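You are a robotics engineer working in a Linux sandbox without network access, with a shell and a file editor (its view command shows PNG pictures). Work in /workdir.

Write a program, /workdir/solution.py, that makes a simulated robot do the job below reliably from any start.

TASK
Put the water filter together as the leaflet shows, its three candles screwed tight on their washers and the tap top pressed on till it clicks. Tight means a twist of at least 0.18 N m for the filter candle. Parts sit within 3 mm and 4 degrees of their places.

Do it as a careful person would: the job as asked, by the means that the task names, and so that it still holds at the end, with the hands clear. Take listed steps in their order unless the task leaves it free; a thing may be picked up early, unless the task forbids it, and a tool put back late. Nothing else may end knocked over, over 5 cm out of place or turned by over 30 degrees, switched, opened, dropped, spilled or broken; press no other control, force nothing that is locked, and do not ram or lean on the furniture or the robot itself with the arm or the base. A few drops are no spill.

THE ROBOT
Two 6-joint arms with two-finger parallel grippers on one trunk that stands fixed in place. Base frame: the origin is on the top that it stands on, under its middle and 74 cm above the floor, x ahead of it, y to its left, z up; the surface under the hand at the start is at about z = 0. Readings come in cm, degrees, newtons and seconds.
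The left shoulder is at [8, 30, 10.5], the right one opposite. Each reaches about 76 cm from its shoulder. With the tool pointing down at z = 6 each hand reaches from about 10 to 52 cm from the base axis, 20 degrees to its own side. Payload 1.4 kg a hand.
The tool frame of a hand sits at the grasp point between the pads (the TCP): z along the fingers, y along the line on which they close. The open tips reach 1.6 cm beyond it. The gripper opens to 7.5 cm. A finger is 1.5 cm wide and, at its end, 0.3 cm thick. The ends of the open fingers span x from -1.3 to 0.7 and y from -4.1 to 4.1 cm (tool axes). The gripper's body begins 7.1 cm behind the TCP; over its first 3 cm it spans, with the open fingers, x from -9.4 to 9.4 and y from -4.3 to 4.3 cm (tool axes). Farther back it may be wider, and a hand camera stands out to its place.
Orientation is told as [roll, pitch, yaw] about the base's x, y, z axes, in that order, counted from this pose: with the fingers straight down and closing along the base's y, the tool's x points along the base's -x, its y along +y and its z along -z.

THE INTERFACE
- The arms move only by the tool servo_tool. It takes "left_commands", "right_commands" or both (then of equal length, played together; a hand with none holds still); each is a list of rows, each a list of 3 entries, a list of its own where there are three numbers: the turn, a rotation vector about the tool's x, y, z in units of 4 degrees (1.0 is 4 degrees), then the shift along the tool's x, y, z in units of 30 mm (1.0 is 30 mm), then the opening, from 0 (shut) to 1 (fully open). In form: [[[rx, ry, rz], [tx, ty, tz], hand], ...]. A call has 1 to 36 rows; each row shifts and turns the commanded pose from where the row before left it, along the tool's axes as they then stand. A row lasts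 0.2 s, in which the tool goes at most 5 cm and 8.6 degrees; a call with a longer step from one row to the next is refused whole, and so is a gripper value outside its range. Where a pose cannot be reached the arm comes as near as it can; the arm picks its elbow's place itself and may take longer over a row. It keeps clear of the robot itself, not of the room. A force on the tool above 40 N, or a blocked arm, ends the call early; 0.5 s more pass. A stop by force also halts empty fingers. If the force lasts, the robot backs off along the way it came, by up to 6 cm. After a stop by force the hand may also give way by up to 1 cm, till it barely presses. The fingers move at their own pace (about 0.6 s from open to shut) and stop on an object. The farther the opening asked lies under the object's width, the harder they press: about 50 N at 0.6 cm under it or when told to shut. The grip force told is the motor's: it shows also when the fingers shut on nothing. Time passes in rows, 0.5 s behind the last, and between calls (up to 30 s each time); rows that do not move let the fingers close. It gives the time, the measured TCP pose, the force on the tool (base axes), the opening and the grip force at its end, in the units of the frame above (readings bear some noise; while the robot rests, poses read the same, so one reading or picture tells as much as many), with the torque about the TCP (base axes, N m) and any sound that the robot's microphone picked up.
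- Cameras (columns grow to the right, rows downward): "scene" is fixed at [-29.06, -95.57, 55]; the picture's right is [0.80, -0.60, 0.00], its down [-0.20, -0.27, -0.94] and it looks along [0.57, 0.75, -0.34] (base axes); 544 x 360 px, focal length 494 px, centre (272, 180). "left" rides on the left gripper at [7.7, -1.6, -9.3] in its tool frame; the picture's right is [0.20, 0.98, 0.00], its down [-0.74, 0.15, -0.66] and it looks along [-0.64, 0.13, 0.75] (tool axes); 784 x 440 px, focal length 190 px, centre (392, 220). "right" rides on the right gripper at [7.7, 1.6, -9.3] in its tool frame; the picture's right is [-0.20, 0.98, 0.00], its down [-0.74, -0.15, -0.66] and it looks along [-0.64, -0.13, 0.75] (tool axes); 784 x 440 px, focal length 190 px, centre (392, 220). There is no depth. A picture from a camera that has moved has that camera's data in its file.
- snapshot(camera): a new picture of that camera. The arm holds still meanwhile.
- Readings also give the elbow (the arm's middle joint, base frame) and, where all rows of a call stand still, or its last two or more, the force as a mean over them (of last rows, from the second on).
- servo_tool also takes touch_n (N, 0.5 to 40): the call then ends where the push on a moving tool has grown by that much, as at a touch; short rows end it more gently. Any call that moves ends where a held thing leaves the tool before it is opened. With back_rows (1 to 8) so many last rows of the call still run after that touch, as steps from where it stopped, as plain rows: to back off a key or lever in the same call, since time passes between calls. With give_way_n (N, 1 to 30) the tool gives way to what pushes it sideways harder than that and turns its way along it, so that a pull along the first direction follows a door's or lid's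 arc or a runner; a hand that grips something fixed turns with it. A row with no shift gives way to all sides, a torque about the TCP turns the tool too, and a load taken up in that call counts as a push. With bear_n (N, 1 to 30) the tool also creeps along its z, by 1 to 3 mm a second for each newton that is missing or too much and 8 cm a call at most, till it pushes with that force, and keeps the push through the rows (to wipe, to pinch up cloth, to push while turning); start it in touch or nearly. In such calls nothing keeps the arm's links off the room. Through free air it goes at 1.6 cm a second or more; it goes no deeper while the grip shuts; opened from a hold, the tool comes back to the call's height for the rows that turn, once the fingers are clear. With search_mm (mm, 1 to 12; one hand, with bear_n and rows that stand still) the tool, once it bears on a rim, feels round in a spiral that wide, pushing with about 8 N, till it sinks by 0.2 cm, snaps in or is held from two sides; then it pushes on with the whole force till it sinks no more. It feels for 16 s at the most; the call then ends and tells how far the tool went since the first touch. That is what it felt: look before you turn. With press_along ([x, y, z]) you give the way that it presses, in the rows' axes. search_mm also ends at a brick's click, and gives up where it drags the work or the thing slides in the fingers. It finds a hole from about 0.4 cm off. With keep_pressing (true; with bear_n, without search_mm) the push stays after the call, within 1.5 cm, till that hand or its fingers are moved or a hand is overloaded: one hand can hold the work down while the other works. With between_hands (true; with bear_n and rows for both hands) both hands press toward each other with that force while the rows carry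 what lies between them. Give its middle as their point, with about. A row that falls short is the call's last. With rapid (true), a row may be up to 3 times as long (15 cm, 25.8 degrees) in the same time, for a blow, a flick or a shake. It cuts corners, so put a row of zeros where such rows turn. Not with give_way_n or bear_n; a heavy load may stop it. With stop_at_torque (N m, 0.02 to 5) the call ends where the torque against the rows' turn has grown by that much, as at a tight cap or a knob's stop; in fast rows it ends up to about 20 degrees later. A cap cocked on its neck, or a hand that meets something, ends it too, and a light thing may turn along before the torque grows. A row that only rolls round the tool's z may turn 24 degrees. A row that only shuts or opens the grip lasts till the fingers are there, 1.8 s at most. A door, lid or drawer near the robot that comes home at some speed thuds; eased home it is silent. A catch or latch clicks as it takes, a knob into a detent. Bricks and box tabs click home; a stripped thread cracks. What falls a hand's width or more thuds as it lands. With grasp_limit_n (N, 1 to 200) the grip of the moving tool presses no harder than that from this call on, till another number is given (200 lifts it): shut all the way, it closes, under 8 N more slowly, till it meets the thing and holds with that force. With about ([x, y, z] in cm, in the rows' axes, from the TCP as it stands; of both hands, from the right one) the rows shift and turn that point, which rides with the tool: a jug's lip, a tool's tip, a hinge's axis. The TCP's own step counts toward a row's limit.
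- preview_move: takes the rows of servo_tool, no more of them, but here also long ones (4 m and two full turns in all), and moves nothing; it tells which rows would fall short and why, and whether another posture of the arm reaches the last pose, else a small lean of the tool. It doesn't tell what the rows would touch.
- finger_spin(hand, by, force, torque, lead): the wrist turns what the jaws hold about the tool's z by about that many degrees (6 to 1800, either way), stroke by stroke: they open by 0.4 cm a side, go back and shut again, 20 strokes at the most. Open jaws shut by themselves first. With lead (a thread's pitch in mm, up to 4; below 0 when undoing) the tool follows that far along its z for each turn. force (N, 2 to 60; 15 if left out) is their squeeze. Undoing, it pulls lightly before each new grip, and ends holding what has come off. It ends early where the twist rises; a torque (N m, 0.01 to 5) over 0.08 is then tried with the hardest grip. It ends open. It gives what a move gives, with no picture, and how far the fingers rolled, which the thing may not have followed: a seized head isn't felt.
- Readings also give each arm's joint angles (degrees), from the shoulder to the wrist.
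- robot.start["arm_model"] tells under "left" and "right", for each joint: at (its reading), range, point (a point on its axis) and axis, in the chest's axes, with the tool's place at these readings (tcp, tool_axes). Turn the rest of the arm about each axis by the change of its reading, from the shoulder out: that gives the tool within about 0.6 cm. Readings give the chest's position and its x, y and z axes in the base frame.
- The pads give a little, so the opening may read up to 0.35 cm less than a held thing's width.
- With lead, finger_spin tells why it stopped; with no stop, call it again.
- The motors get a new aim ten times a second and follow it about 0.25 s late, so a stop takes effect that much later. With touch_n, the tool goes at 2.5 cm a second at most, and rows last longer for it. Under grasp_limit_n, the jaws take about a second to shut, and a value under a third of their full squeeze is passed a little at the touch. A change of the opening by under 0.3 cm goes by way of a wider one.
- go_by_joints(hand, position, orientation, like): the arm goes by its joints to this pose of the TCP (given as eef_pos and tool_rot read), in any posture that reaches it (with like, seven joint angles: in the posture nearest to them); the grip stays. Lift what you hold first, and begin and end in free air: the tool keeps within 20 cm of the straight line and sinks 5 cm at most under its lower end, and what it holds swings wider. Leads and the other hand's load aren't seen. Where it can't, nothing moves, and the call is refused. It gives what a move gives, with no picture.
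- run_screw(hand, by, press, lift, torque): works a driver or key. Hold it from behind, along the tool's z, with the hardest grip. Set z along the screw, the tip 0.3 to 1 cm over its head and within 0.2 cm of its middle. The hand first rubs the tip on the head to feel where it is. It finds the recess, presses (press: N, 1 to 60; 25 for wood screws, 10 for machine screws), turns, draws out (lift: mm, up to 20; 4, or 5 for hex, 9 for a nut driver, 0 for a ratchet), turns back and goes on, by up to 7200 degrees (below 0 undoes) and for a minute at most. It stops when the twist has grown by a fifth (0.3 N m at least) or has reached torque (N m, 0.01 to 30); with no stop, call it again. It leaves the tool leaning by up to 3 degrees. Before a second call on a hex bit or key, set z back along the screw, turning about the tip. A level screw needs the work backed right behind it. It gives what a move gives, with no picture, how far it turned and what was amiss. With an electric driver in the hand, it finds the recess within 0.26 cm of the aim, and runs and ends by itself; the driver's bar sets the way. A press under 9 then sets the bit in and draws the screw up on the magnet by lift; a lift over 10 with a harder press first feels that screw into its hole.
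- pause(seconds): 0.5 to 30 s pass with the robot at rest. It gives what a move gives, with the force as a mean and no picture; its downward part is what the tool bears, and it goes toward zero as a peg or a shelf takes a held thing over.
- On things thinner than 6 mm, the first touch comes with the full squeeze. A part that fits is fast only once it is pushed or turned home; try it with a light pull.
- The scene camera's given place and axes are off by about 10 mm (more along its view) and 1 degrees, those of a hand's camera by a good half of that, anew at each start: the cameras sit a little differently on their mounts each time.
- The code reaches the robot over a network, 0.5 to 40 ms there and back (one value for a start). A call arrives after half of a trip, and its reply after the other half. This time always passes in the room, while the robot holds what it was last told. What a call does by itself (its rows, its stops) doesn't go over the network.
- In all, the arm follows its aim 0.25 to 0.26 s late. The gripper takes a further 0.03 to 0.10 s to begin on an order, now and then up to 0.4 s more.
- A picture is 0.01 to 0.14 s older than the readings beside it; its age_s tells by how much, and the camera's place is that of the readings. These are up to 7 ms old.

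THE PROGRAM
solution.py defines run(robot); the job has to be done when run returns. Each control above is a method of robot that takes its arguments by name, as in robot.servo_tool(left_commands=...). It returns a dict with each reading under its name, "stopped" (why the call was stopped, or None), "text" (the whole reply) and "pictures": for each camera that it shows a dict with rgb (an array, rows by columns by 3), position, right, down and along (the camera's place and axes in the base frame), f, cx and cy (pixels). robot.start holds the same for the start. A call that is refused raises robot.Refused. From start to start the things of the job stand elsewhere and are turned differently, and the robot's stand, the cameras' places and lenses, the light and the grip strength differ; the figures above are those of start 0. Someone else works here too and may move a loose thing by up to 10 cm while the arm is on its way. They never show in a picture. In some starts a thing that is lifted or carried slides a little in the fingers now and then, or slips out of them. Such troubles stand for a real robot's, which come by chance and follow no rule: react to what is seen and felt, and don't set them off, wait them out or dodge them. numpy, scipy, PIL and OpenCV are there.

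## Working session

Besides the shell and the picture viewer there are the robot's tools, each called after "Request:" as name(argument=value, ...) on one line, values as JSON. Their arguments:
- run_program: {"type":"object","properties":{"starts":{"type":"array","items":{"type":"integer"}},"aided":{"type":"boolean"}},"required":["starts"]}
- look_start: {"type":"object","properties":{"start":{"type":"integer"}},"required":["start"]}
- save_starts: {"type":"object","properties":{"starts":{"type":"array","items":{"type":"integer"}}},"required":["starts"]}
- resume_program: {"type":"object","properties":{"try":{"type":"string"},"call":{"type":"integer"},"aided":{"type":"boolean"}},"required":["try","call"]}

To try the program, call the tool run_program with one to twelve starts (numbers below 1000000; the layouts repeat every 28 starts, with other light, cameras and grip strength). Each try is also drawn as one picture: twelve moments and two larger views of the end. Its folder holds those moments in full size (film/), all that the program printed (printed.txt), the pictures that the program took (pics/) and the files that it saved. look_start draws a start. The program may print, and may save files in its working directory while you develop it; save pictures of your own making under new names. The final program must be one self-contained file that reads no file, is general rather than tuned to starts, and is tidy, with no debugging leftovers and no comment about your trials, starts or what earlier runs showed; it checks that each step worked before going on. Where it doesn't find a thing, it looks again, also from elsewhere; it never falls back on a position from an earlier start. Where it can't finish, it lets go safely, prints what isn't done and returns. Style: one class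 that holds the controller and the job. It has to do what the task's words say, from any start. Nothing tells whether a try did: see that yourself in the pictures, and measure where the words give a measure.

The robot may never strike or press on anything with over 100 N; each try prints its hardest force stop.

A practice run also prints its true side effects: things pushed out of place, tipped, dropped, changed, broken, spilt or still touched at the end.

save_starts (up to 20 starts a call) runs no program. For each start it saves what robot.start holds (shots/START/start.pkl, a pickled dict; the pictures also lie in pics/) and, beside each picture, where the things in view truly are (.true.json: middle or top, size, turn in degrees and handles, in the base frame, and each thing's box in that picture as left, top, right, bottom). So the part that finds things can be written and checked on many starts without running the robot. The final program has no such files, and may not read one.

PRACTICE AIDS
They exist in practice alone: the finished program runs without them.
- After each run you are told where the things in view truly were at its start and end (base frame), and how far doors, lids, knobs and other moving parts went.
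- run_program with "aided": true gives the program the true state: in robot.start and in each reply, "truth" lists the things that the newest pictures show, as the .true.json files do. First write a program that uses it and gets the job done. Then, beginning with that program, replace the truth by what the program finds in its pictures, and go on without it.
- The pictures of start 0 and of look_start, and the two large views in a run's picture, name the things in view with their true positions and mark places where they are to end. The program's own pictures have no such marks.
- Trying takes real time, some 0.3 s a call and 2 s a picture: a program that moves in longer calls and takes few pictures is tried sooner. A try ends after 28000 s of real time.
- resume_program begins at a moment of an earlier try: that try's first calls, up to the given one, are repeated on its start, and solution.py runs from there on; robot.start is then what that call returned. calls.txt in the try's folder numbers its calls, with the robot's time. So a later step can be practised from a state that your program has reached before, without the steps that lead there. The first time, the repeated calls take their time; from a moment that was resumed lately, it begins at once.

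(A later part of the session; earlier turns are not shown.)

```bash
cd /workdir && cat src/e_*
```

```text
    # ------------------------------------------------------------ seeing

    def make_view(self, hand, picture):
        """Prepares a picture, with its exposure evened out, and its colour cast as far as the table top tells it."""
        view = Record(hand=hand, rgb=picture["rgb"].astype("f4"), focal=picture["f"], table=self.table,
                      centre=np.array([picture["cx"], picture["cy"]]) - 0.5)
        self.mask_robot(view)
        arm, pixels = self.arms[hand], grid(*[np.arange(9.0, n, 22) for n in view.free.shape[::-1]])
        camera, pixels = self.pose(arm.camera), pixels[unhidden(view, pixels)]
        expected, depth, _, _ = render(view, camera, self.scene(), pixels)
        seen, near = sample(view.rgb, pixels[None])[0] + 1, (expected != COLOURS[WALL]).any(1)
        gains, points = expected.sum(1) / seen.sum(1), camera[:3, 3] + depth[:, None] * rays_through(view, camera, pixels)
        mid_table = (expected == COLOURS[WOOD]).all(1) & (abs(points[:, :2] - [30, 0]) < [20, 40]).all(1)
        casts = (expected / seen / gains[:, None])[mid_table]
        arm.casts = np.vstack([arm.casts, casts[abs(casts - 1).max(1) < 0.16]])[:5000]
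        view.rgb *= np.median(arm.casts, 0) * np.clip(np.nanmedian(gains[near] if near.sum() > 60 else gains), 0.75, 2)
        view.tone = cv2.GaussianBlur(tone(view.rgb).astype("f4"), (0, 0), 0.6)
        return view

    def mask_robot(self, view):
        """Marks the pixels that this hand leaves free, and how far off an arm may show in them."""
        mount, mask = self.arms[view.hand].camera.pose, np.zeros(view.rgb.shape[:2], "u1")
        body = grid([-8, 1], [-4.5, 4.5], [-6.2, -12])
        roots = [np.vstack([piece, piece[4:] * [1, 1, 0] - [0, 0, 7]])
                 for piece in finger_pieces(self.reply[view.hand + "_finger_gap"])[1::2]]
        for piece in [body, *roots, *finger_pieces(self.reply[view.hand + "_finger_gap"])]:
            corners = project(view, apply(inv(mount), piece))
            cv2.fillConvexPoly(mask, cv2.convexHull(corners.round().astype("i4")), 1)
        view.free = cv2.erode(1 - mask, np.ones((7, 7), "u1"), borderValue=0).astype("f4")
        self.arms[view.hand].sight = Record(focal=view.focal, centre=view.centre, free=view.free)
        spheres = np.vstack([POLE_SPHERES] + [self.arm_spheres(hand, arm.q, hand != view.hand)
                                              for hand, arm in self.arms.items()])
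        rays = rays_through(view, np.eye(4), grid(*map(np.arange, np.array(mask.shape[::-1]) // 4)) * 4 + 1.5)
        centres = apply(inv(self.pose(self.arms[view.hand].camera)), spheres[:, :3])
        outside = (centres ** 2).sum(1) - (spheres[:, 3] + 1) ** 2
        along, outside = rays @ centres[outside > 0].T, outside[outside > 0]
        depth = np.where(along > np.sqrt(outside), along - np.sqrt(abs(along ** 2 - outside)), FAR).min(1)
        view.arms = depth.reshape(mask.shape[1] // 4, -1).T.repeat(4, 0).repeat(4, 1).astype("f4")

    def scene(self, *without):
        return [(part.kind, self.pose(part)) for part in self.parts if part not in without]

    def find_mount(self, view):
        """Finds where the camera sits on the hand, from the outline of the fingers; at first, from many guesses."""
        camera, gap = self.arms[view.hand].camera, self.reply[view.hand + "_finger_gap"]
        M, J = self.relative(view.hand, camera)

        def fit_from(guess):
            start = M @ shift(*guess)
            return fit_edges(view, start, lambda D: finger_edges(view, inv(start @ D), gap), J @ self.covariance @ J.T)
        guesses = grid(*[[0] if camera.found else [-1, 0, 1]] * 3)
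        fit, guess = min(zip(map(fit_from, guesses), guesses), key=lambda tried: tried[0].misfit if tried[0] else 9)
        self.note("mount", view.hand, fit, guess)
        if fit and fit.share > 0.72:
            soften, camera.found = inv(np.eye(6) + fit.matrix @ spread(0.02, 0.2)), True
            self.learn(J, soften @ fit.matrix, soften @ (fit.vector + fit.matrix[:, :3] @ guess))
            self.mask_robot(view)

    def fit_part(self, view, part, doubt=0, riders=()):
        """Fits a part, with any that ride on it, where the estimate expects it, give or take the doubt.

        Gives None if too little of it is in view.
        """
        camera = self.arms[view.hand].camera
        (M, J), C, others = self.relative(part, camera), self.pose(camera), self.scene(part, *riders)
        group = [(member.kind, inv(self.pose(part)) @ self.pose(member)) for member in (part, *riders)]
        centre, radius = bounding_ball(part.kind)
        way = apply(inv(M), np.zeros(3)) - centre
        if apply(M, centre)[2] < 0.2 * norm(way) - radius or norm(way) > 50 + 6 * radius:
            return None
        blur = (0.012 + 0.0008 * norm(way)) * (1.5 if part.kind == "tank" else 1)
        noise = spread(blur, blur / radius / DEG)
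        noise[:3, :3] += np.outer(way, way) * (blur / SOLIDS[part.kind][0, 3]) ** 2
        noise = adjoint(shift(*centre)) @ noise @ adjoint(shift(*centre)).T
        prior = J @ self.covariance @ J.T + noise + doubt
        fit = fit_edges(view, M, lambda D: group_edges(view, C, group, C @ M @ D, others), prior)
        if fit:
            soften = inv(np.eye(6) + fit.matrix @ noise)
            fit.J, fit.matrix, fit.vector = J, soften @ fit.matrix, soften @ fit.vector
            fit.pose, fit.surprise = C @ M @ as_pose(fit.motion), fit.motion @ solve(prior, fit.motion)
            fit.colours = self.colour_share(view, C, part.kind, fit.pose, others)
            fit.askew = part.kind in PERIODS and fit.marks >= 10 and fit.marks_share < 0.45
            fit.good = fit.share > 0.6 and fit.colours > 0.6 and fit.surprise < 30 and not fit.askew
            fit.absent = fit.share < (0.3 if part.parent or part.kind == "base" else 0.45) or fit.colours < 0.45
        return fit

    def colour_share(self, view, camera, kind, T, others):
        """The share of a part's pixels that have the hue that they should."""
        centre, radius = bounding_ball(kind)
        around = grid(*[np.linspace(-radius, radius, 20)] * 2, [0])
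        pixels = project(view, apply(inv(camera) @ T, centre) + around)
        pixels = pixels[unhidden(view, pixels)]
        if len(pixels):
            colour, _, owner, _ = render(view, camera, [(kind, T)] + others, pixels)
            own = (owner == 0) & np.isfinite(colour[:, 0])
            if own.any():
                off = sample(view.tone, pixels[None, own])[0] - tone(colour[own])
                off[:, 0] *= np.where(off[:, 0] < 0, 0.5, 0.7)
                return (norm(off, axis=1) < 0.3 + 0.3 * abs(tone(colour[own])[:, 1])).mean()
        return 1.0

    def mishap(self, part):
        """How far a part may have slid in the fingers, been nudged on the table or missed its seat."""
        if isinstance(part.parent, str):
            pinch = adjoint(inv(part.pose) @ PINCH)
            return pinch @ spread([0.5, 0.05, 0.5], [1.5, 6, 1.5]) @ pinch.T
        return spread(0.6, [10, 10, 5]) if part.parent else on_level(part.kind, part.pose, 0.7, 5)

    def follow_part(self, view, part):
        """Brings a part up to date, allowing for a mishap if that explains the picture better."""
        fit = self.fit_part(view, part)
        near = norm(self.pose(part)[:3, 3] - self.pose(view.hand)[:3, 3]) < 16 + SOLIDS[part.kind][0, 3]
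        held = isinstance(part.parent, str)
        if fit and near and not part.seat and (not fit.good or fit.surprise > 12 or held and fit.share < 0.8):
            other = self.fit_part(view, part, self.mishap(part))
            if other and other.good and other.count > 0.6 * fit.count and other.share > max(
                    min(0.7 + 0.025 * held * other.surprise, 0.92), fit.share + (-0.03 if fit.surprise > 12 else 0.15)):
                self.note("mishap", part, fit, other)
                self.loosen(part, self.mishap(part))
                fit, part.upset = other, part.upset or not part.parent
        if fit and fit.good:
            self.learn(fit.J, fit.matrix, fit.vector)
        return fit

    def follow_stack(self, view, base):
        """Looks for all that has been put together, as one, round where it was."""
        for shifts, degrees in ((1, 5), (2, 8), (4, 12)):
            doubt = on_level("base", base.pose, shifts, degrees)
            fit = self.fit_part(view, base, doubt, [part for part in self.parts if part.seat])
            self.note("try", view, base, shifts, fit)
            if fit and fit.good and fit.count > 100 and fit.share > 0.68:
                self.loosen(base, doubt)
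                self.learn(fit.J, fit.matrix, fit.vector)
                base.missed = 0
                return

    def whole(self, part):
        """What has been put together counts as the base."""
        return self.all_of("base")[0] if part.seat else part

    def look(self, hand, picture=None):
        """Takes a picture and brings the parts in it up to date; view.fits tells how each fitted."""
        view = self.make_view(hand, picture or self.robot.snapshot(camera=hand)["pictures"][hand])
        if not self.arms[hand].held and (len(self.sightings) < 12 or not self.arms[hand].camera.found):
            self.find_mount(view)
        order = sorted(self.parts, key=lambda p: -SOLIDS[p.kind][0, 3] + 5 * (p.kind == "tank"))
        view.fits = {part.at: self.follow_part(view, part) for part in order}
        for part in self.parts:
            fits = [view.fits[p.at] for p in self.parts if self.whole(p) is part and view.fits[p.at]]
            total, good = sum(fit.count for fit in fits), sum(fit.count for fit in fits if fit.good)
            if good > (0.5 if part.missed else 0.2) * total:
                part.missed = 0
            elif sum(fit.count for fit in fits if fit.absent or fit.askew) > max(0.7 * total, 3 * SOLIDS[part.kind][0, 3]):
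                part.missed, part.upset = part.missed + 1, True
        for base in self.lost("base") if any(part.seat for part in self.parts) else []:
            self.follow_stack(view, base)
        if len(self.parts) < sum(COUNTS.values()) or any(part.missed and not part.parent for part in self.parts):
            self.detect(view)
        self.note("look", hand, view)
        return view

    def colour_masks(self, view):
        """Pictures of where each colour shows, off the robot and the known parts."""
        bright, blue, red = np.moveaxis(view.tone, -1, 0)
        wood = (blue < -0.2) & (blue > -0.75) & (red > 0.045) & (red < 0.25)
        level, warmth = (np.median(bright[wood]), np.percentile(red[wood], 70)) if wood.any() else (2.0, 0.14)
        masks = {"wood": wood, "surely wood": wood & (red > 0.62 * warmth),
                 "red": (red > 0.35) & (blue + 1.9 * red > -0.15), "blue": blue > 0.5,
                 "black": (bright < level - 0.13) & (abs(blue - 0.05) < 0.25),
                 "white": (bright > level + 0.06) & (abs(blue) < 0.2) & (red < 0.045),
                 "cream": (bright > level - 0.02) & (blue > -0.36) & (blue < 0.05) & (red < 0.55 * warmth),
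                 "pale": (bright > level + 0.1) & (blue > -0.2) & (blue < 0.55),
                 "tinted": (blue > -0.1) & (blue < 0.5) & (abs(bright - level) < 0.18)}
        known, to_camera = np.zeros(wood.shape, "u1"), inv(self.pose(self.arms[view.hand].camera))
        circle = turn(2, np.arange(0, 360, 20))[:, :3, 0]
        for part in self.parts:
            for x, y, _, radius, *heights in SOLIDS[part.kind] if not self.whole(part).missed else []:
                seen = apply(to_camera @ self.pose(part), np.vstack([circle * radius + [x, y, z] for z in heights]))
                if seen[:, 2].min() > 0.5:
                    cv2.fillConvexPoly(known, cv2.convexHull(project(view, seen).round().astype("i4")), 1)
        masks["open"] = (view.free > 0) & (view.arms == FAR) & (known == 0)
        return {name: (mask & masks["open"]).astype("f4") for name, mask in masks.items()}

    def from_above(self, view, camera, image, cells, height):
        seen = apply(inv(camera), np.dstack([cells, np.full(cells.shape[:2], height)]))
        return sample(image, project(view, seen), cv2.BORDER_CONSTANT)

    def likely_places(self, view, masks, mark):
        """Places on the table where the picture shows something like this mark."""
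        colour, height, inner, outer = mark
        step, camera = np.clip(outer / 4, 0.3, 1), self.pose(self.arms[view.hand].camera)
        xs, ys = np.arange(-3, 74, step), np.arange(-55, 85, step)
        cells = grid(xs, ys).reshape(len(xs), len(ys), 2)
        radii = np.hypot(*np.meshgrid(*[np.arange(-7 - outer // step, 8 + outer // step) * step] * 2))
        ring, around = (radii >= inner) & (radii <= outer), (radii > 1.3 * outer) & (radii < 1.3 * outer + 3 * step)
        kernel = ring / ring.sum() - 0.8 * around / around.sum()
        score = cv2.filter2D(self.from_above(view, camera, masks[colour], cells, height), -1, kernel)
        score[norm(cells - camera[:2, 3], axis=-1) > min(2.5 * (camera[2, 3] - height), 35 + 4 * outer)] = 0
        if outer < 3:
            # The drawings on the leaflet look like small parts.
            score *= sample(view.table, cells[..., ::-1] - TABLE[0, 0, ::-1]) > 0
        for _ in range(5 if outer < 3 else 3):
            best = np.unravel_index(score.argmax(), score.shape)
            if score[best] < 0.3:
                return
            yield cells[best]
            score[norm(cells - cells[best], axis=-1) < max(1.2 * outer, 3)] = 0

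    def try_rest(self, view, part, centre, rest, shifts, degrees=6):
        """Fits a part that rests like this on the table, where its middle shows in line with the centre."""
        eye = self.pose(self.arms[view.hand].camera)[:3, 3]
        place = eye + (centre - eye) * (middle(part.kind, rest)[2] - eye[2]) / min(centre[2] - eye[2], -1)
        T = shift(*(place - middle(part.kind, rest))[:2], 0) @ rest
        self.put(part, None, T, on_level(part.kind, T, shifts, degrees * lies(T) + 2 * (degrees > 0)))
        return self.fit_part(view, part)

    def try_place(self, view, part, place, fallen):
        """Fits a part that may stand about here, turned any way, or rest in any way if it may have fallen."""
        slack = 0.3 + 0.15 * MARKS[part.kind][3] * (2 if part.kind == "tank" else 1) + 0.2 * fallen
        centre = np.r_[place, (FALLEN_MARKS if fallen else MARKS)[part.kind][1]]
        if fallen:
            fits = [(self.try_rest(view, part, centre, rest, slack), rest) for rest in rests(part.kind)]
        else:
            fits = [(self.try_rest(view, part, np.r_[place, bounding_ball(part.kind)[0][2]], np.eye(4), slack, 0), np.eye(4))]
        fit, rest = max(fits, key=lambda tried: tried[0].colours - tried[0].misfit + 0.1 * np.log(tried[0].count)
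                        + 0.05 * stands(tried[1]) if tried[0] else -9)
        if not fit or fit.share < 0.4:
            return None
        if part.kind in PERIODS:
            camera = self.pose(self.arms[view.hand].camera)
            rest = turn(2, heading(fit.pose[:2, 0]) + best_turn(view, camera, part.kind, fit.pose, self.scene(part)))
        fit = self.try_rest(view, part, middle(part.kind, fit.pose), rest, 0.5)
        if not fit or part.kind in PERIODS and (fit.marks < 14 or fit.marks_share < 0.62):
            return None
        return fit

    def adopt(self, part, fit):
        """Takes the pose of a part on the table from this fit alone."""
        self.loosen(part, on_level(part.kind, part.pose, 20, 20 * lies(part.pose)))
        self.learn(fit.J, fit.matrix, fit.vector)

    def lost(self, kind):
        return [part for part in self.all_of(kind) if part.missed and not part.parent]

    def detect(self, view):
        """Searches a picture for the parts that are not known, or not where they were."""
        masks = self.colour_masks(view)
        for kind, mark in [*MARKS.items(), *FALLEN_MARKS.items()]:
            fallen = mark is not MARKS[kind]
            for place in self.likely_places(view, masks, mark) if not fallen or self.round else []:
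                lost = self.lost(kind)
                if len(self.all_of(kind)) == COUNTS[kind] and not lost:
                    break
                if any(norm(place - ring[:2]) < ring[3] + SOLIDS[kind][0, 3] - 0.5
                       for p in self.parts if not p.parent and p not in lost for ring in solids(p.kind, p.pose)[:2]):
                    continue
                near = min(lost, key=lambda p: norm(p.pose[:2, 3] - place), default=None)
                if near and norm(near.pose[:2, 3] - place) > self.stray:
                    near = None
                if not near and len(self.all_of(kind)) == COUNTS[kind]:
                    continue
                free = set(range(2 * (ARM_ERRORS + 6), STATE_SIZE, 6)) - {p.at for p in self.parts}
                part = near or Record(kind=kind, at=min(free), seat=None, upset=self.round > 0, tight=False)
                before = dict(vars(part)), self.covariance.copy()
                fit = self.try_place(view, part, place, fallen)
                self.note("try", view, part, place, fit)
                if fit and fit.good and min(fit.share, fit.colours) > 0.7 and fit.count > 9 + 0.7 * MARKS[kind][3] ** 2:
                    self.parts += [] if near else [part]
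                    self.adopt(part, fit)
                    view.fits[part.at] = fit
                    masks = self.colour_masks(view)
                else:
                    vars(part).update(before[0])
                    self.covariance = before[1]

    def note(self, *what):
        pass

    def scan(self, hand, picture=None):
        """Looks, and keeps what the picture tells of the room."""
        view, arm = self.look(hand, picture), self.arms[hand]
        masks, camera = self.colour_masks(view), self.pose(arm.camera)
        self.sightings.append(Record(hand=hand, q=arm.q, round=self.round, focal=view.focal, centre=view.centre,
                                     wood=masks["wood"], surely=masks["surely wood"], open=masks["open"]))
        shown = self.from_above(view, camera, masks["open"], TABLE, 0) > 0.9
        shown = shown * sharpness(norm(TABLE - camera[:2, 3], axis=-1), camera[2, 3])
        self.coverage = np.maximum(self.coverage, shown)
        if not self.round:
            self.map_room()
        return view

    def map_room(self, exploring=True):
        """Finds the side wall, and the heights of whatever else hides the table top."""
        levels = [0, 3, 6, 10, 15, 20]
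        bare, shown, votes = np.zeros((len(levels), *TABLE.shape[:2]), bool), 0, 0
        for view in self.sightings:
            camera = self.true_frames(view.hand, view.q)[6] @ self.arms[view.hand].camera.pose
            near = norm(TABLE - camera[:2, 3], axis=-1) < 3 * camera[2, 3]
            shown = shown + (near & (self.from_above(view, camera, view.open, TABLE, 0) > 0.9))
            votes = votes + near * self.from_above(view, camera, view.surely - 0.5 * view.open, TABLE, 0)
            for i, level in enumerate(levels):
                bare[i] |= near & (self.from_above(view, camera, view.wood, TABLE, level) > 0.9)
        for part in self.parts:
            for x, y, _, radius, *_ in solids(part.kind, part.pose)[:3] if part.parent is None else []:
                self.footprints |= norm(TABLE - (x, y), axis=-1) < radius + 2.5
        bare[0] = cv2.morphologyEx(bare[0].astype("u1"), cv2.MORPH_OPEN, np.ones((2, 2), "u1"))
        beside = TABLE[0, :, 1] >= 40
        self.wall = 40 + votes[15:75, beside].sum(0).cumsum().argmax()
        unknown = ~bare[0] & ~self.footprints & (TABLE[..., 0] > 15) & (TABLE[..., 1] < self.wall - 2)
        hidden = cv2.morphologyEx((unknown & (shown > 0)).astype("u1"), cv2.MORPH_OPEN, np.ones((5, 5), "u1")) > 0
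        # What cannot be seen over, like the leaflet, is taken to lean back from its foot.
        slope = np.zeros(hidden.shape)
        for i in range(1, len(slope)):
            slope[i] = (slope[i - 1] + 1.55) * hidden[i]
        if exploring:
            slope[cv2.morphologyEx(unknown.astype("u1"), cv2.MORPH_OPEN, np.ones((9, 9), "u1")) > 0] = 18
        self.clutter = np.minimum(slope, np.where(bare.any(0), np.take(levels, bare.argmax(0)), 30))
        self.room = None
```

```bash
cd /workdir && cat src/f_*
```

```text
    # ------------------------------------------------------------ keeping clear

    def arm_spheres(self, hand, q, with_hand=True, gap=None):
        """Spheres that fill an arm, links first, for one or many sets of joint readings."""
        frames = self.true_frames(hand, q)
        groups = dict(LINK_SPHERES)
        if with_hand:
            groups[6] = hand_spheres(hand, self.arms[hand].gap if gap is None else gap)
        return np.concatenate([np.concatenate([apply(frames[i], s[:, :3]), np.broadcast_to(
            s[:, 3:], q.shape[:-1] + (len(s), 1))], -1) for i, s in groups.items()], -2)

    def clearance(self, hand, q, gap=None, load=None, ignore=(), fine=0.0):
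        """Least distance of the arm and its load (part, pose in the hand) from everything else, for each q.

        In fine work the other arm is parked, and the fingers may come that much nearer than the rest.
        """
        spheres, links = self.arm_spheres(hand, q, True, gap), sum(map(len, LINK_SPHERES.values()))
        if load:
            shell = part_spheres(load[0].kind)
            spheres = np.hstack([spheres, np.dstack([apply(self.true_frames(hand, q)[6] @ load[1], shell[:, :3]),
                                                     np.tile(shell[:, 3], (len(q), 1))])])
        upper_arm, tool = spheres[:, None, :7], spheres[:, links:][:, ::-2, None]
        least = 0.45 * ((norm((tool - upper_arm)[..., :3], axis=-1) - tool[..., 3] - upper_arm[..., 3]).min((1, 2)) - 0.3)
        least = np.minimum(least, abs(q[:, None] - self.arms[hand].refused).max(-1).min(1, initial=99) / 7 - 0.4)
        spheres = spheres[:, len(LINK_SPHERES[0]):]
        points, radii = spheres[..., :3], spheres[..., 3]
        gaps = np.minimum(points[..., 2] + 0.7 * (radii < 0.65), self.wall - 1.5 - points[..., 1])
        if self.room is None:
            self.room = distance_transform_edt(np.arange(1, 46) > self.clutter[..., None]) - 0.7
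        cells = np.clip((points - [*TABLE[0, 0], 1]).round().astype(int), 0, np.array(self.room.shape) - 1)
        gaps = np.minimum(gaps, self.room[tuple(np.moveaxis(cells, -1, 0))] + 9 * (not self.clutter.any())) - radii
        other = OTHER[hand]
        balls = np.vstack([POLE_SPHERES, self.arm_spheres(other, PARKED[other] if fine else self.arms[other].q)])
        balls = balls[(balls[:, 3] > 1) | (np.arange(len(balls)) % 4 == 0)] + [0, 0, 0, 0.5]
        rings = [(x, y, -9, r, z - 0.8 * r, z + 0.8 * r, 0.6) for x, y, z, r in balls] + [(*foot, 1) for foot in FEET]
        for part in self.parts:
            if part not in ignore and part is not self.arms[hand].held and not (load and part is load[0]):
                doubt = np.array([0, 0, -20, 10, 0, 0]) * (part in self.sought)
                rings += [(*ring, 1) for ring in solids(part.kind, self.pose(part)) + doubt]
        points, radii, gaps = points.reshape(-1, 3), radii.ravel(), gaps.ravel()
        for x, y, inner, outer, bottom, top, weight in rings:
            i = np.flatnonzero(abs(points[:, 1] - y) < outer + radii + 4 / weight)
            r, z = np.hypot(points[i, 0] - x, points[i, 1] - y), points[i, 2]
            dr, dz = np.maximum(inner - r, r - outer), np.maximum(bottom - z, z - top)
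            distance = np.hypot(np.maximum(dr, 0), np.maximum(dz, 0)) + np.minimum(np.maximum(dr, dz), 0)
            gaps[i] = np.minimum(gaps[i], weight * (distance - radii[i]))
        gaps += (radii < 0.65) * np.clip(3 * gaps + 0.5, 0, fine)
        least = np.minimum(least, gaps.reshape(len(q), -1).min(1))
        return np.minimum(np.minimum(least, 0.6 * (joint_margin(q) - 1)), 4)

    def load(self, hand):
        held = self.arms[hand].held
        return held and (held, held.pose)

    def vias(self, hand, ends):
        """Joint angles that a path between two others might pass: above and between them, and close round them."""
        tools, rng, count = self.true_frames(hand, ends)[6], self.rng, 400
        mix, side, (start, goal) = rng.random((3, count)), rng.integers(0, 2, count), ends[:, 0]
        swing = np.where(mix[0] < 0.5, ends[side, 0], start + (goal - start) * (2.6 * mix[0] - 1.45))
        radius = norm(tools[:, :2, 3] - shoulder(hand)[:2, 3], axis=1)[side] * np.where(mix[1] < 0.4, 1, 0.4 + 0.7 * mix[1])
        height = tools[side, 2, 3] + mix[2] ** 1.5 * (max(tools[:, 2, 3].max() + 8, 32) - tools[side, 2, 3])
        yaw = (heading(tools[:, :2, 1]) - 90 - ends[:, 0])[side] * (mix[0] < 0.4)
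        tilt = np.minimum(lean(tools)[side] + rng.uniform(0, 1, count) ** 2 * 35, 65)
        far = self.joints_for(hand, shift(*shoulder(hand)[:2, 3], 0) @ turn(2, swing) @ shift(radius, 0, height)
                              @ tool_pose(yaw, tilt))
        up, back = np.array([(4, 0), (0, 4), (3, 3), (8, 0), (0, 8), (6, 6)]).T[..., None]
        behind = self.joints_for(hand, shift(0, 0, up) @ tools @ shift(0, 0, -back)).reshape(-1, 6)
        near = ends[side] + rng.normal([0, -10, 0, 0, 0, 0], [5, 10, 12, 18, 18, 15], (count, 6)) * mix[2, :, None]
        return [(behind, 12), (far, 80), (near, 50)]

    def route(self, hand, goal, spare):
        """Joint angles of the corners of a path to the goal's joint angles with this much room, if any."""
        ends, load = np.array([self.arms[hand].q, goal]), self.load(hand)
        tools, at_ends = self.true_frames(hand, ends)[6], self.clearance(hand, ends, load=load)

        def roomy(qs):
            way = norm(self.true_frames(hand, qs)[6][:, None, :3, 3] - tools[:, :3, 3], axis=-1)
            return self.clearance(hand, qs, load=load) > np.minimum((at_ends - 0.3 + 0.08 * spare * way).min(1), spare)

        def passable(a, b):
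            return roomy(np.linspace(a, b, int(travel(a, b) / 2))).all()
        if at_ends[1] < -0.5:
            return []
        if passable(*ends):
            return ends
        nodes = np.vstack([ends] + [qs[roomy(qs)][:most] for qs, most in self.vias(hand, ends)])
        lengths, checked = travel(nodes[:, None], nodes), set()
        for _ in range(400):
            before = dijkstra(lengths ** 1.1, indices=1, return_predecessors=True)[1]
            if before[0] < 0:
                break
            path = [0]
            while path[-1] != 1:
                path.append(before[path[-1]])
            for a, b in set(zip(path, path[1:])) - checked:
                if not passable(nodes[a], nodes[b]):
                    lengths[a, b] = lengths[b, a] = 0
                    break
                checked.add((a, b))
            else:
                return nodes[path]
        return []

    # ------------------------------------------------------------ moving

    def play(self, hand, poses, **options):
        """Leads a hand through poses, given as its readings would be; tells why it was stopped, if it was."""
        arm = self.arms[hand]
        q = joint_angles(hand, np.array(poses)) - JOINT_MIDDLE
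        poses = link_frames(hand, JOINT_MIDDLE + np.clip(q, -JOINT_RANGE - 1, JOINT_RANGE + 1))[6]
        poses = [pose for a, b in zip([arm.aim, *poses], poses) for pose in between(a, b, 4.8, 8.4)]
        for first in range(0, len(poses), 36):
            chunk = np.array(poses[first:first + 36])
            steps = [as_motion(step) for step in inv([arm.aim, *chunk[:-1]]) @ chunk]
            rows = [[(s[3:] / (4 * DEG)).tolist(), (s[:3] / 3).tolist(), float(arm.gap / FULL_GAP)] for s in steps]
            try:
                reply = self.robot.servo_tool(**{hand + "_commands": rows}, **options)
            except self.robot.Refused as refusal:
                raise Setback("a move was refused (%s)" % refusal)
            self.take_reading(reply, hand, joint_angles(hand, chunk))
            hindered = next((why for why in ("out of reach", "leant on something") if why in reply["text"]), None)
            stopped = reply["stopped"] or hindered
            arm.aim = self.read_pose(hand) if stopped else chunk[-1]
            if hindered:
                arm.refused = np.vstack([arm.refused, arm.q])
            if arm.held and not arm.gap and not self.grips(hand):
                raise Setback("the %s has slipped out of the fingers" % arm.held.kind)
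            if stopped:
                return stopped
        return None

    def grips(self, hand):
        return abs(self.reply[hand + "_finger_gap"] - self.arms[hand].hold.width + 0.1) < 0.4

    def go(self, hand, goal):
        """Takes the tool to the pose by a free path."""
        arm, q = self.arms[hand], self.joints_for(hand, goal)
        corners = next(filter(len, (self.route(hand, q, spare) for spare in (1.8, 1.3, 0.9))), None)
        if corners is None:
            arm.refused = np.vstack([arm.refused, q])
            raise Setback("no free path for the %s hand" % hand)
        corners, poses = np.vstack([joint_angles(hand, arm.aim), corners[1:] + arm.trim]), []
        for a, b in zip(corners, corners[1:]):
            fine = link_frames(hand, np.linspace(a, b, 13))[6]
            steps = np.array([as_motion(step) for step in inv(fine[:-1]) @ fine[1:]])
            rows = 12 * 1.57 * max(norm(steps[:, :3], axis=1).max() / 3, norm(steps[:, 3:], axis=1).max() / (6.5 * DEG))
            share = (1 - np.cos(np.linspace(0, np.pi, int(rows) + 3)[1:, None])) / 2
            poses += list(link_frames(hand, a + share * (b - a))[6])
        stopped = self.play(hand, poses)
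        if stopped or norm((self.read_pose(hand) - arm.aim)[:3, 3]) > 2:
            raise Setback("the %s hand did not arrive (%s)" % (hand, stopped))
        self.note_trailing(hand)

    def line(self, hand, goal, step=1.0):
        """Readings along a straight line to the pose, in steps of at most this length."""
        arm = self.arms[hand]
        end = link_frames(hand, self.joints_for(hand, goal) + arm.trim)[6]
        return between(arm.aim, end, step, min(6 * step, 7))

    def slide(self, hand, goal, step=1.0, **options):
        return self.play(hand, self.line(hand, goal, step), **options)

    def settle(self, hand, goal, within=1.3):
        """Slides to the pose through free air."""
        stopped = self.slide(hand, goal)
        self.note("settle", hand, goal)
        self.insist_on_arrival(hand, goal, 0 if stopped else within)
        self.note_trailing(hand)

    def insist_on_arrival(self, hand, goal, within):
        """A pose that the hand is kept from is shunned from then on."""
        arm = self.arms[hand]
        if norm((self.pose(hand) - goal)[:3, 3]) > within:
            arm.refused, arm.trim = np.vstack([arm.refused, self.joints_for(hand, goal)]), np.zeros(6)
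            raise Setback("the %s hand was held up" % hand)

    def note_trailing(self, hand):
        """The soft joints rest a little off their aim; later moves allow for that."""
        arm = self.arms[hand]
        off = norm((link_frames(hand, arm.q + arm.trim)[6] - arm.aim)[:3, 3])
        arm.trim += np.clip(1.5 * off, 0.3, 0.8) * np.clip(joint_angles(hand, arm.aim) - arm.q - arm.trim, -2, 2)

    def set_gap(self, hand, gap, **options):
        self.arms[hand].gap = gap
        self.play(hand, [self.arms[hand].aim], **options)

    def clear_of(self, hand, T, distance):
        """Of the poses that far behind or above T, the one with the freest straight way."""
        level, share = shift(*T[:3, 3]) @ turn(2, heading(T[:2, 1]) - 90), np.array([[0.35], [0.7], [1]])
        slope, tilt = grid(np.arange(10, 91, 16), [0, 6, 12, -6]).T
        poses = (level @ shift(-distance * share * np.cos(slope * DEG), 0, distance * share * np.sin(slope * DEG))
                 @ turn(1, -tilt * share) @ inv(level) @ T)
        free = self.clearance(hand, self.joints_for(hand, poses.reshape(-1, 4, 4)), load=self.load(hand), fine=0.6)
        free = np.minimum(free, 2).reshape(3, -1)
        return poses[-1, (free.mean(0) + free.min(0) - abs(slope + lean(T) - 90) / 150 - abs(tilt) / 50).argmax()]

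    def rise(self, hand, height):
        """Straight up, tilting outward no more than the joints need."""
        start, poses = self.pose(hand), []
        outward = turn(2, self.arms[hand].q[0])
        tilts = outward @ turn(1, -np.arange(0, 50.0)) @ inv(outward)
        for z in np.linspace(start[2, 3], height, 12)[1:]:
            q = self.joints_for(hand, shift(*start[:2, 3], z) @ tilts @ shift(*-start[:3, 3]) @ start)
            poses.append(link_frames(hand, q[np.minimum(joint_margin(q), 6).argmax()])[6])
        self.play(hand, poses)

    def stations(self, hand, spots):
        """Tool poses for rows of swing, radius, height and yaw, each as upright as the joints allow."""
        swing, radius, height, yaw = spots.T[..., None]
        T = (shift(*shoulder(hand)[:2, 3], 0) @ turn(2, swing) @ shift(radius, 0, height)
             @ tool_pose(yaw, np.arange(-8, 56, 5.0)))
        q = joint_angles(hand, T @ inv(as_pose(self.arms[hand].errors[42:])))
        return T[np.arange(len(T)), np.minimum(joint_margin(q), 9).argmax(1)]

    def look_for(self, wanted, hands=SIDES):
        """Scans from the place that best shows the table cells with these weights."""
        some = (wanted > 0.001) & (TABLE % 3 == 0).all(-1)
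        cells, weights, covered = TABLE[some], wanted[some], self.coverage[some]
        options = []
        for hand in hands:
            arm = self.arms[hand]
            tools = self.stations(hand, grid(np.arange(-90, 91, 15), [17, 25, 33, 42, 50], [14, 19, 25], [-40, 0, 40]))
            cameras = tools @ arm.camera.pose
            seen = apply(inv(cameras), np.c_[cells, np.ones(len(cells))])
            way, height = cameras[:, None, :2, 3] - cells, cameras[:, 2, 3, None]
            shown = sample(arm.sight.free, project(arm.sight, seen) * 1.1 - 0.1 * arm.sight.centre, cv2.BORDER_CONSTANT)
            for kind, T in self.scene():
                if SOLIDS[kind][0, 3] > 2:
                    along = np.clip(((T[:2, 3] - cells) * way).sum(-1) / (way ** 2).sum(-1), 0,
                                    (T[2, 3] + SOLIDS[kind][:, 5].max()) / height)
                    shown *= norm(cells + along[..., None] * way - T[:2, 3], axis=-1) > SOLIDS[kind][0, 3]
            q = self.joints_for(hand, tools)
            better = np.maximum(shown * sharpness(norm(way, axis=-1), height) - 0.9 * covered, 0)
            gain = better @ weights / (1 + abs(q - arm.q).max(1) / 300)
            for earlier in self.sightings:
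                gain[(abs(q - earlier.q).max(1) < 8) & (earlier.hand == hand) & (earlier.round == self.round)] *= 0.3
            free = np.flatnonzero(self.clearance(hand, q, load=self.load(hand)) > 2.5)
            options += [(gain[i], hand, tools[i]) for i in free]
        for _, hand, tool in sorted(options, key=lambda option: -option[0])[:6]:
            try:
                self.go(hand, tool)
            except Setback:
                continue
            self.scan(hand)
            return

    def survey(self):
        """Looks round until all parts are found and both cameras have seen them from several sides."""
        for hand in SIDES:
            self.scan(hand, self.robot.start["pictures"][hand])
        for hand in SIDES:
            self.rise(hand, 24)
            self.scan(hand)
        for count in range(24):
            if count >= 6 and sum(not part.missed for part in self.parts) == sum(COUNTS.values()):
                break
            self.look_for(self.unseen(), [list(SIDES)[count % 2]] if count < 6 else SIDES)
        self.map_room(exploring=False)
        self.table *= (self.clutter == 0) & (TABLE[..., 1] < self.wall)

    def unseen(self):
        """How little each cell of the table within reach has been seen in this round of looking."""
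        x, y = np.moveaxis(TABLE, -1, 0)
        cells = (x > 0) & (x < 68) & (y > -40) & (y < self.wall) & (np.hypot(x - 6, abs(y) - 30) > 9)
        for part in self.parts:
            if not part.parent and not part.missed:
                cells &= norm(TABLE - part.pose[:2, 3], axis=-1) > SOLIDS[part.kind][0, 3] + 1.5
        return cells * (1.05 - self.coverage) * (1 - 0.8 * (self.clutter > 0))

    def search(self, kind):
        """Looks from new places, in widening circles round where a part of this kind was, until all are seen."""
        self.round, self.coverage = self.round + 1, np.zeros(TABLE.shape[:2])
        for count in range(18):
            self.sought, self.stray = self.lost(kind), STRAY + 3 * count
            if not self.sought and len(self.all_of(kind)) == COUNTS[kind]:
                break
            near = sum(np.exp(-(norm(TABLE - part.pose[:2, 3], axis=-1) / self.stray) ** 2) for part in self.sought)
            self.look_for(self.unseen() * (near + 0.01))
        self.sought, self.stray = [], STRAY
        if all(part.seat or part in self.lost(kind) for part in self.all_of(kind)):
            raise Setback("the %s is nowhere to be seen" % kind, gravity=5)

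    def hidden(self, part, eyes):
        """How much of the line from each eye to a part runs through other parts."""
        line = np.linspace(middle(part.kind, self.pose(part)), eyes, 12)[..., None, :]
        rings = np.vstack([solids(kind, T) for kind, T in self.scene(part)]) + [0, 0, 0, 0.8, -0.8, 0.8]
        inside = norm(line[..., :2] - rings[:, :2], axis=-1) < rings[:, 3]
        return (inside & (line[..., 2] > rings[:, 4]) & (line[..., 2] < rings[:, 5])).any(-1).mean(0)

    def inspect(self, hand, part, sideways=False):
        """Looks at a part from another side, if asked as squarely across its axis as can be."""
        T, radius, arm = self.pose(part), bounding_ball(part.kind)[1], self.arms[hand]
        centre = middle(part.kind, T)
        away, tilt, back = grid(np.arange(-90, 91, 15), np.arange(-10, 71, 10), radius + np.array([2, 4, 8])).T
        tools = shift(*centre) @ tool_pose(heading(centre - shoulder(hand)[:3, 3]) + away, tilt) @ shift(-2.5, 0, -back)
        q, eyes = self.joints_for(hand, tools), (tools @ arm.camera.pose)[:, :3, 3]
        worth = np.minimum(norm(q - arm.q, axis=1), 40) + self.rng.uniform(0, 20, len(q))
        worth += 100 * np.minimum(self.clearance(hand, q, load=self.load(hand)), 2.2)
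        if radius < 6:
            worth -= 100 * np.sqrt(self.hidden(part, eyes))
        if sideways:
            worth -= 100 * abs(unit(eyes - centre) @ T[:3, 2]) + 3 * back
        else:
            worth -= 0.3 * abs(tilt - 10) + abs(back - 4 - radius)
        self.go(hand, tools[worth.argmax()])
        return self.look(hand)

    def nearer_hand(self, part):
        return "left" if self.pose(part)[1, 3] > -5 else "right"

    def study(self, part):
        """Tells from several sides in which way a part that may have been upset has come to rest."""
        hand, ways, misfits = self.nearer_hand(part), rests(part.kind), []
        self.park(OTHER[hand])
        for count in range(6):
            view, before = self.inspect(hand, part, sideways=True), part.pose
            fits = [self.try_rest(view, part, middle(part.kind, before), rest, 0.4) for rest in ways]
            if not any(fit and fit.good for fit in fits):
                self.put(part, None, before, on_level(part.kind, before, 0.7, 5))
                if count > 2 * len(misfits):
                    part.missed = 1
                    raise Setback("the %s is not where it was" % part.kind)
                continue
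            misfits.append([fit.misfit if fit else 2 for fit in fits])
            total = np.sum(misfits, 0)
            best = total.argmin()
            fit = self.try_rest(view, part, middle(part.kind, before), ways[best], 0.4)
            self.note("study", part, view, fits, total)
            if fit and fit.good:
                self.adopt(part, fit)
                if len(misfits) > 1 and total[ways[:, :3, 2] @ ways[best, :3, 2] < 0.7].min() > total[best] + 0.4:
                    break
        part.upset = False

    def is_parked(self, hand):
        return abs(self.arms[hand].q - PARKED[hand]).max() < 4

    def busy_hand(self):
        return max(SIDES, key=lambda hand: norm(self.arms[hand].q - PARKED[hand]))

    def park(self, hand):
        """Folds an arm away, which leaves the table to the other."""
        if not self.is_parked(hand):
            self.go(hand, self.true_frames(hand, PARKED[hand])[6])
```

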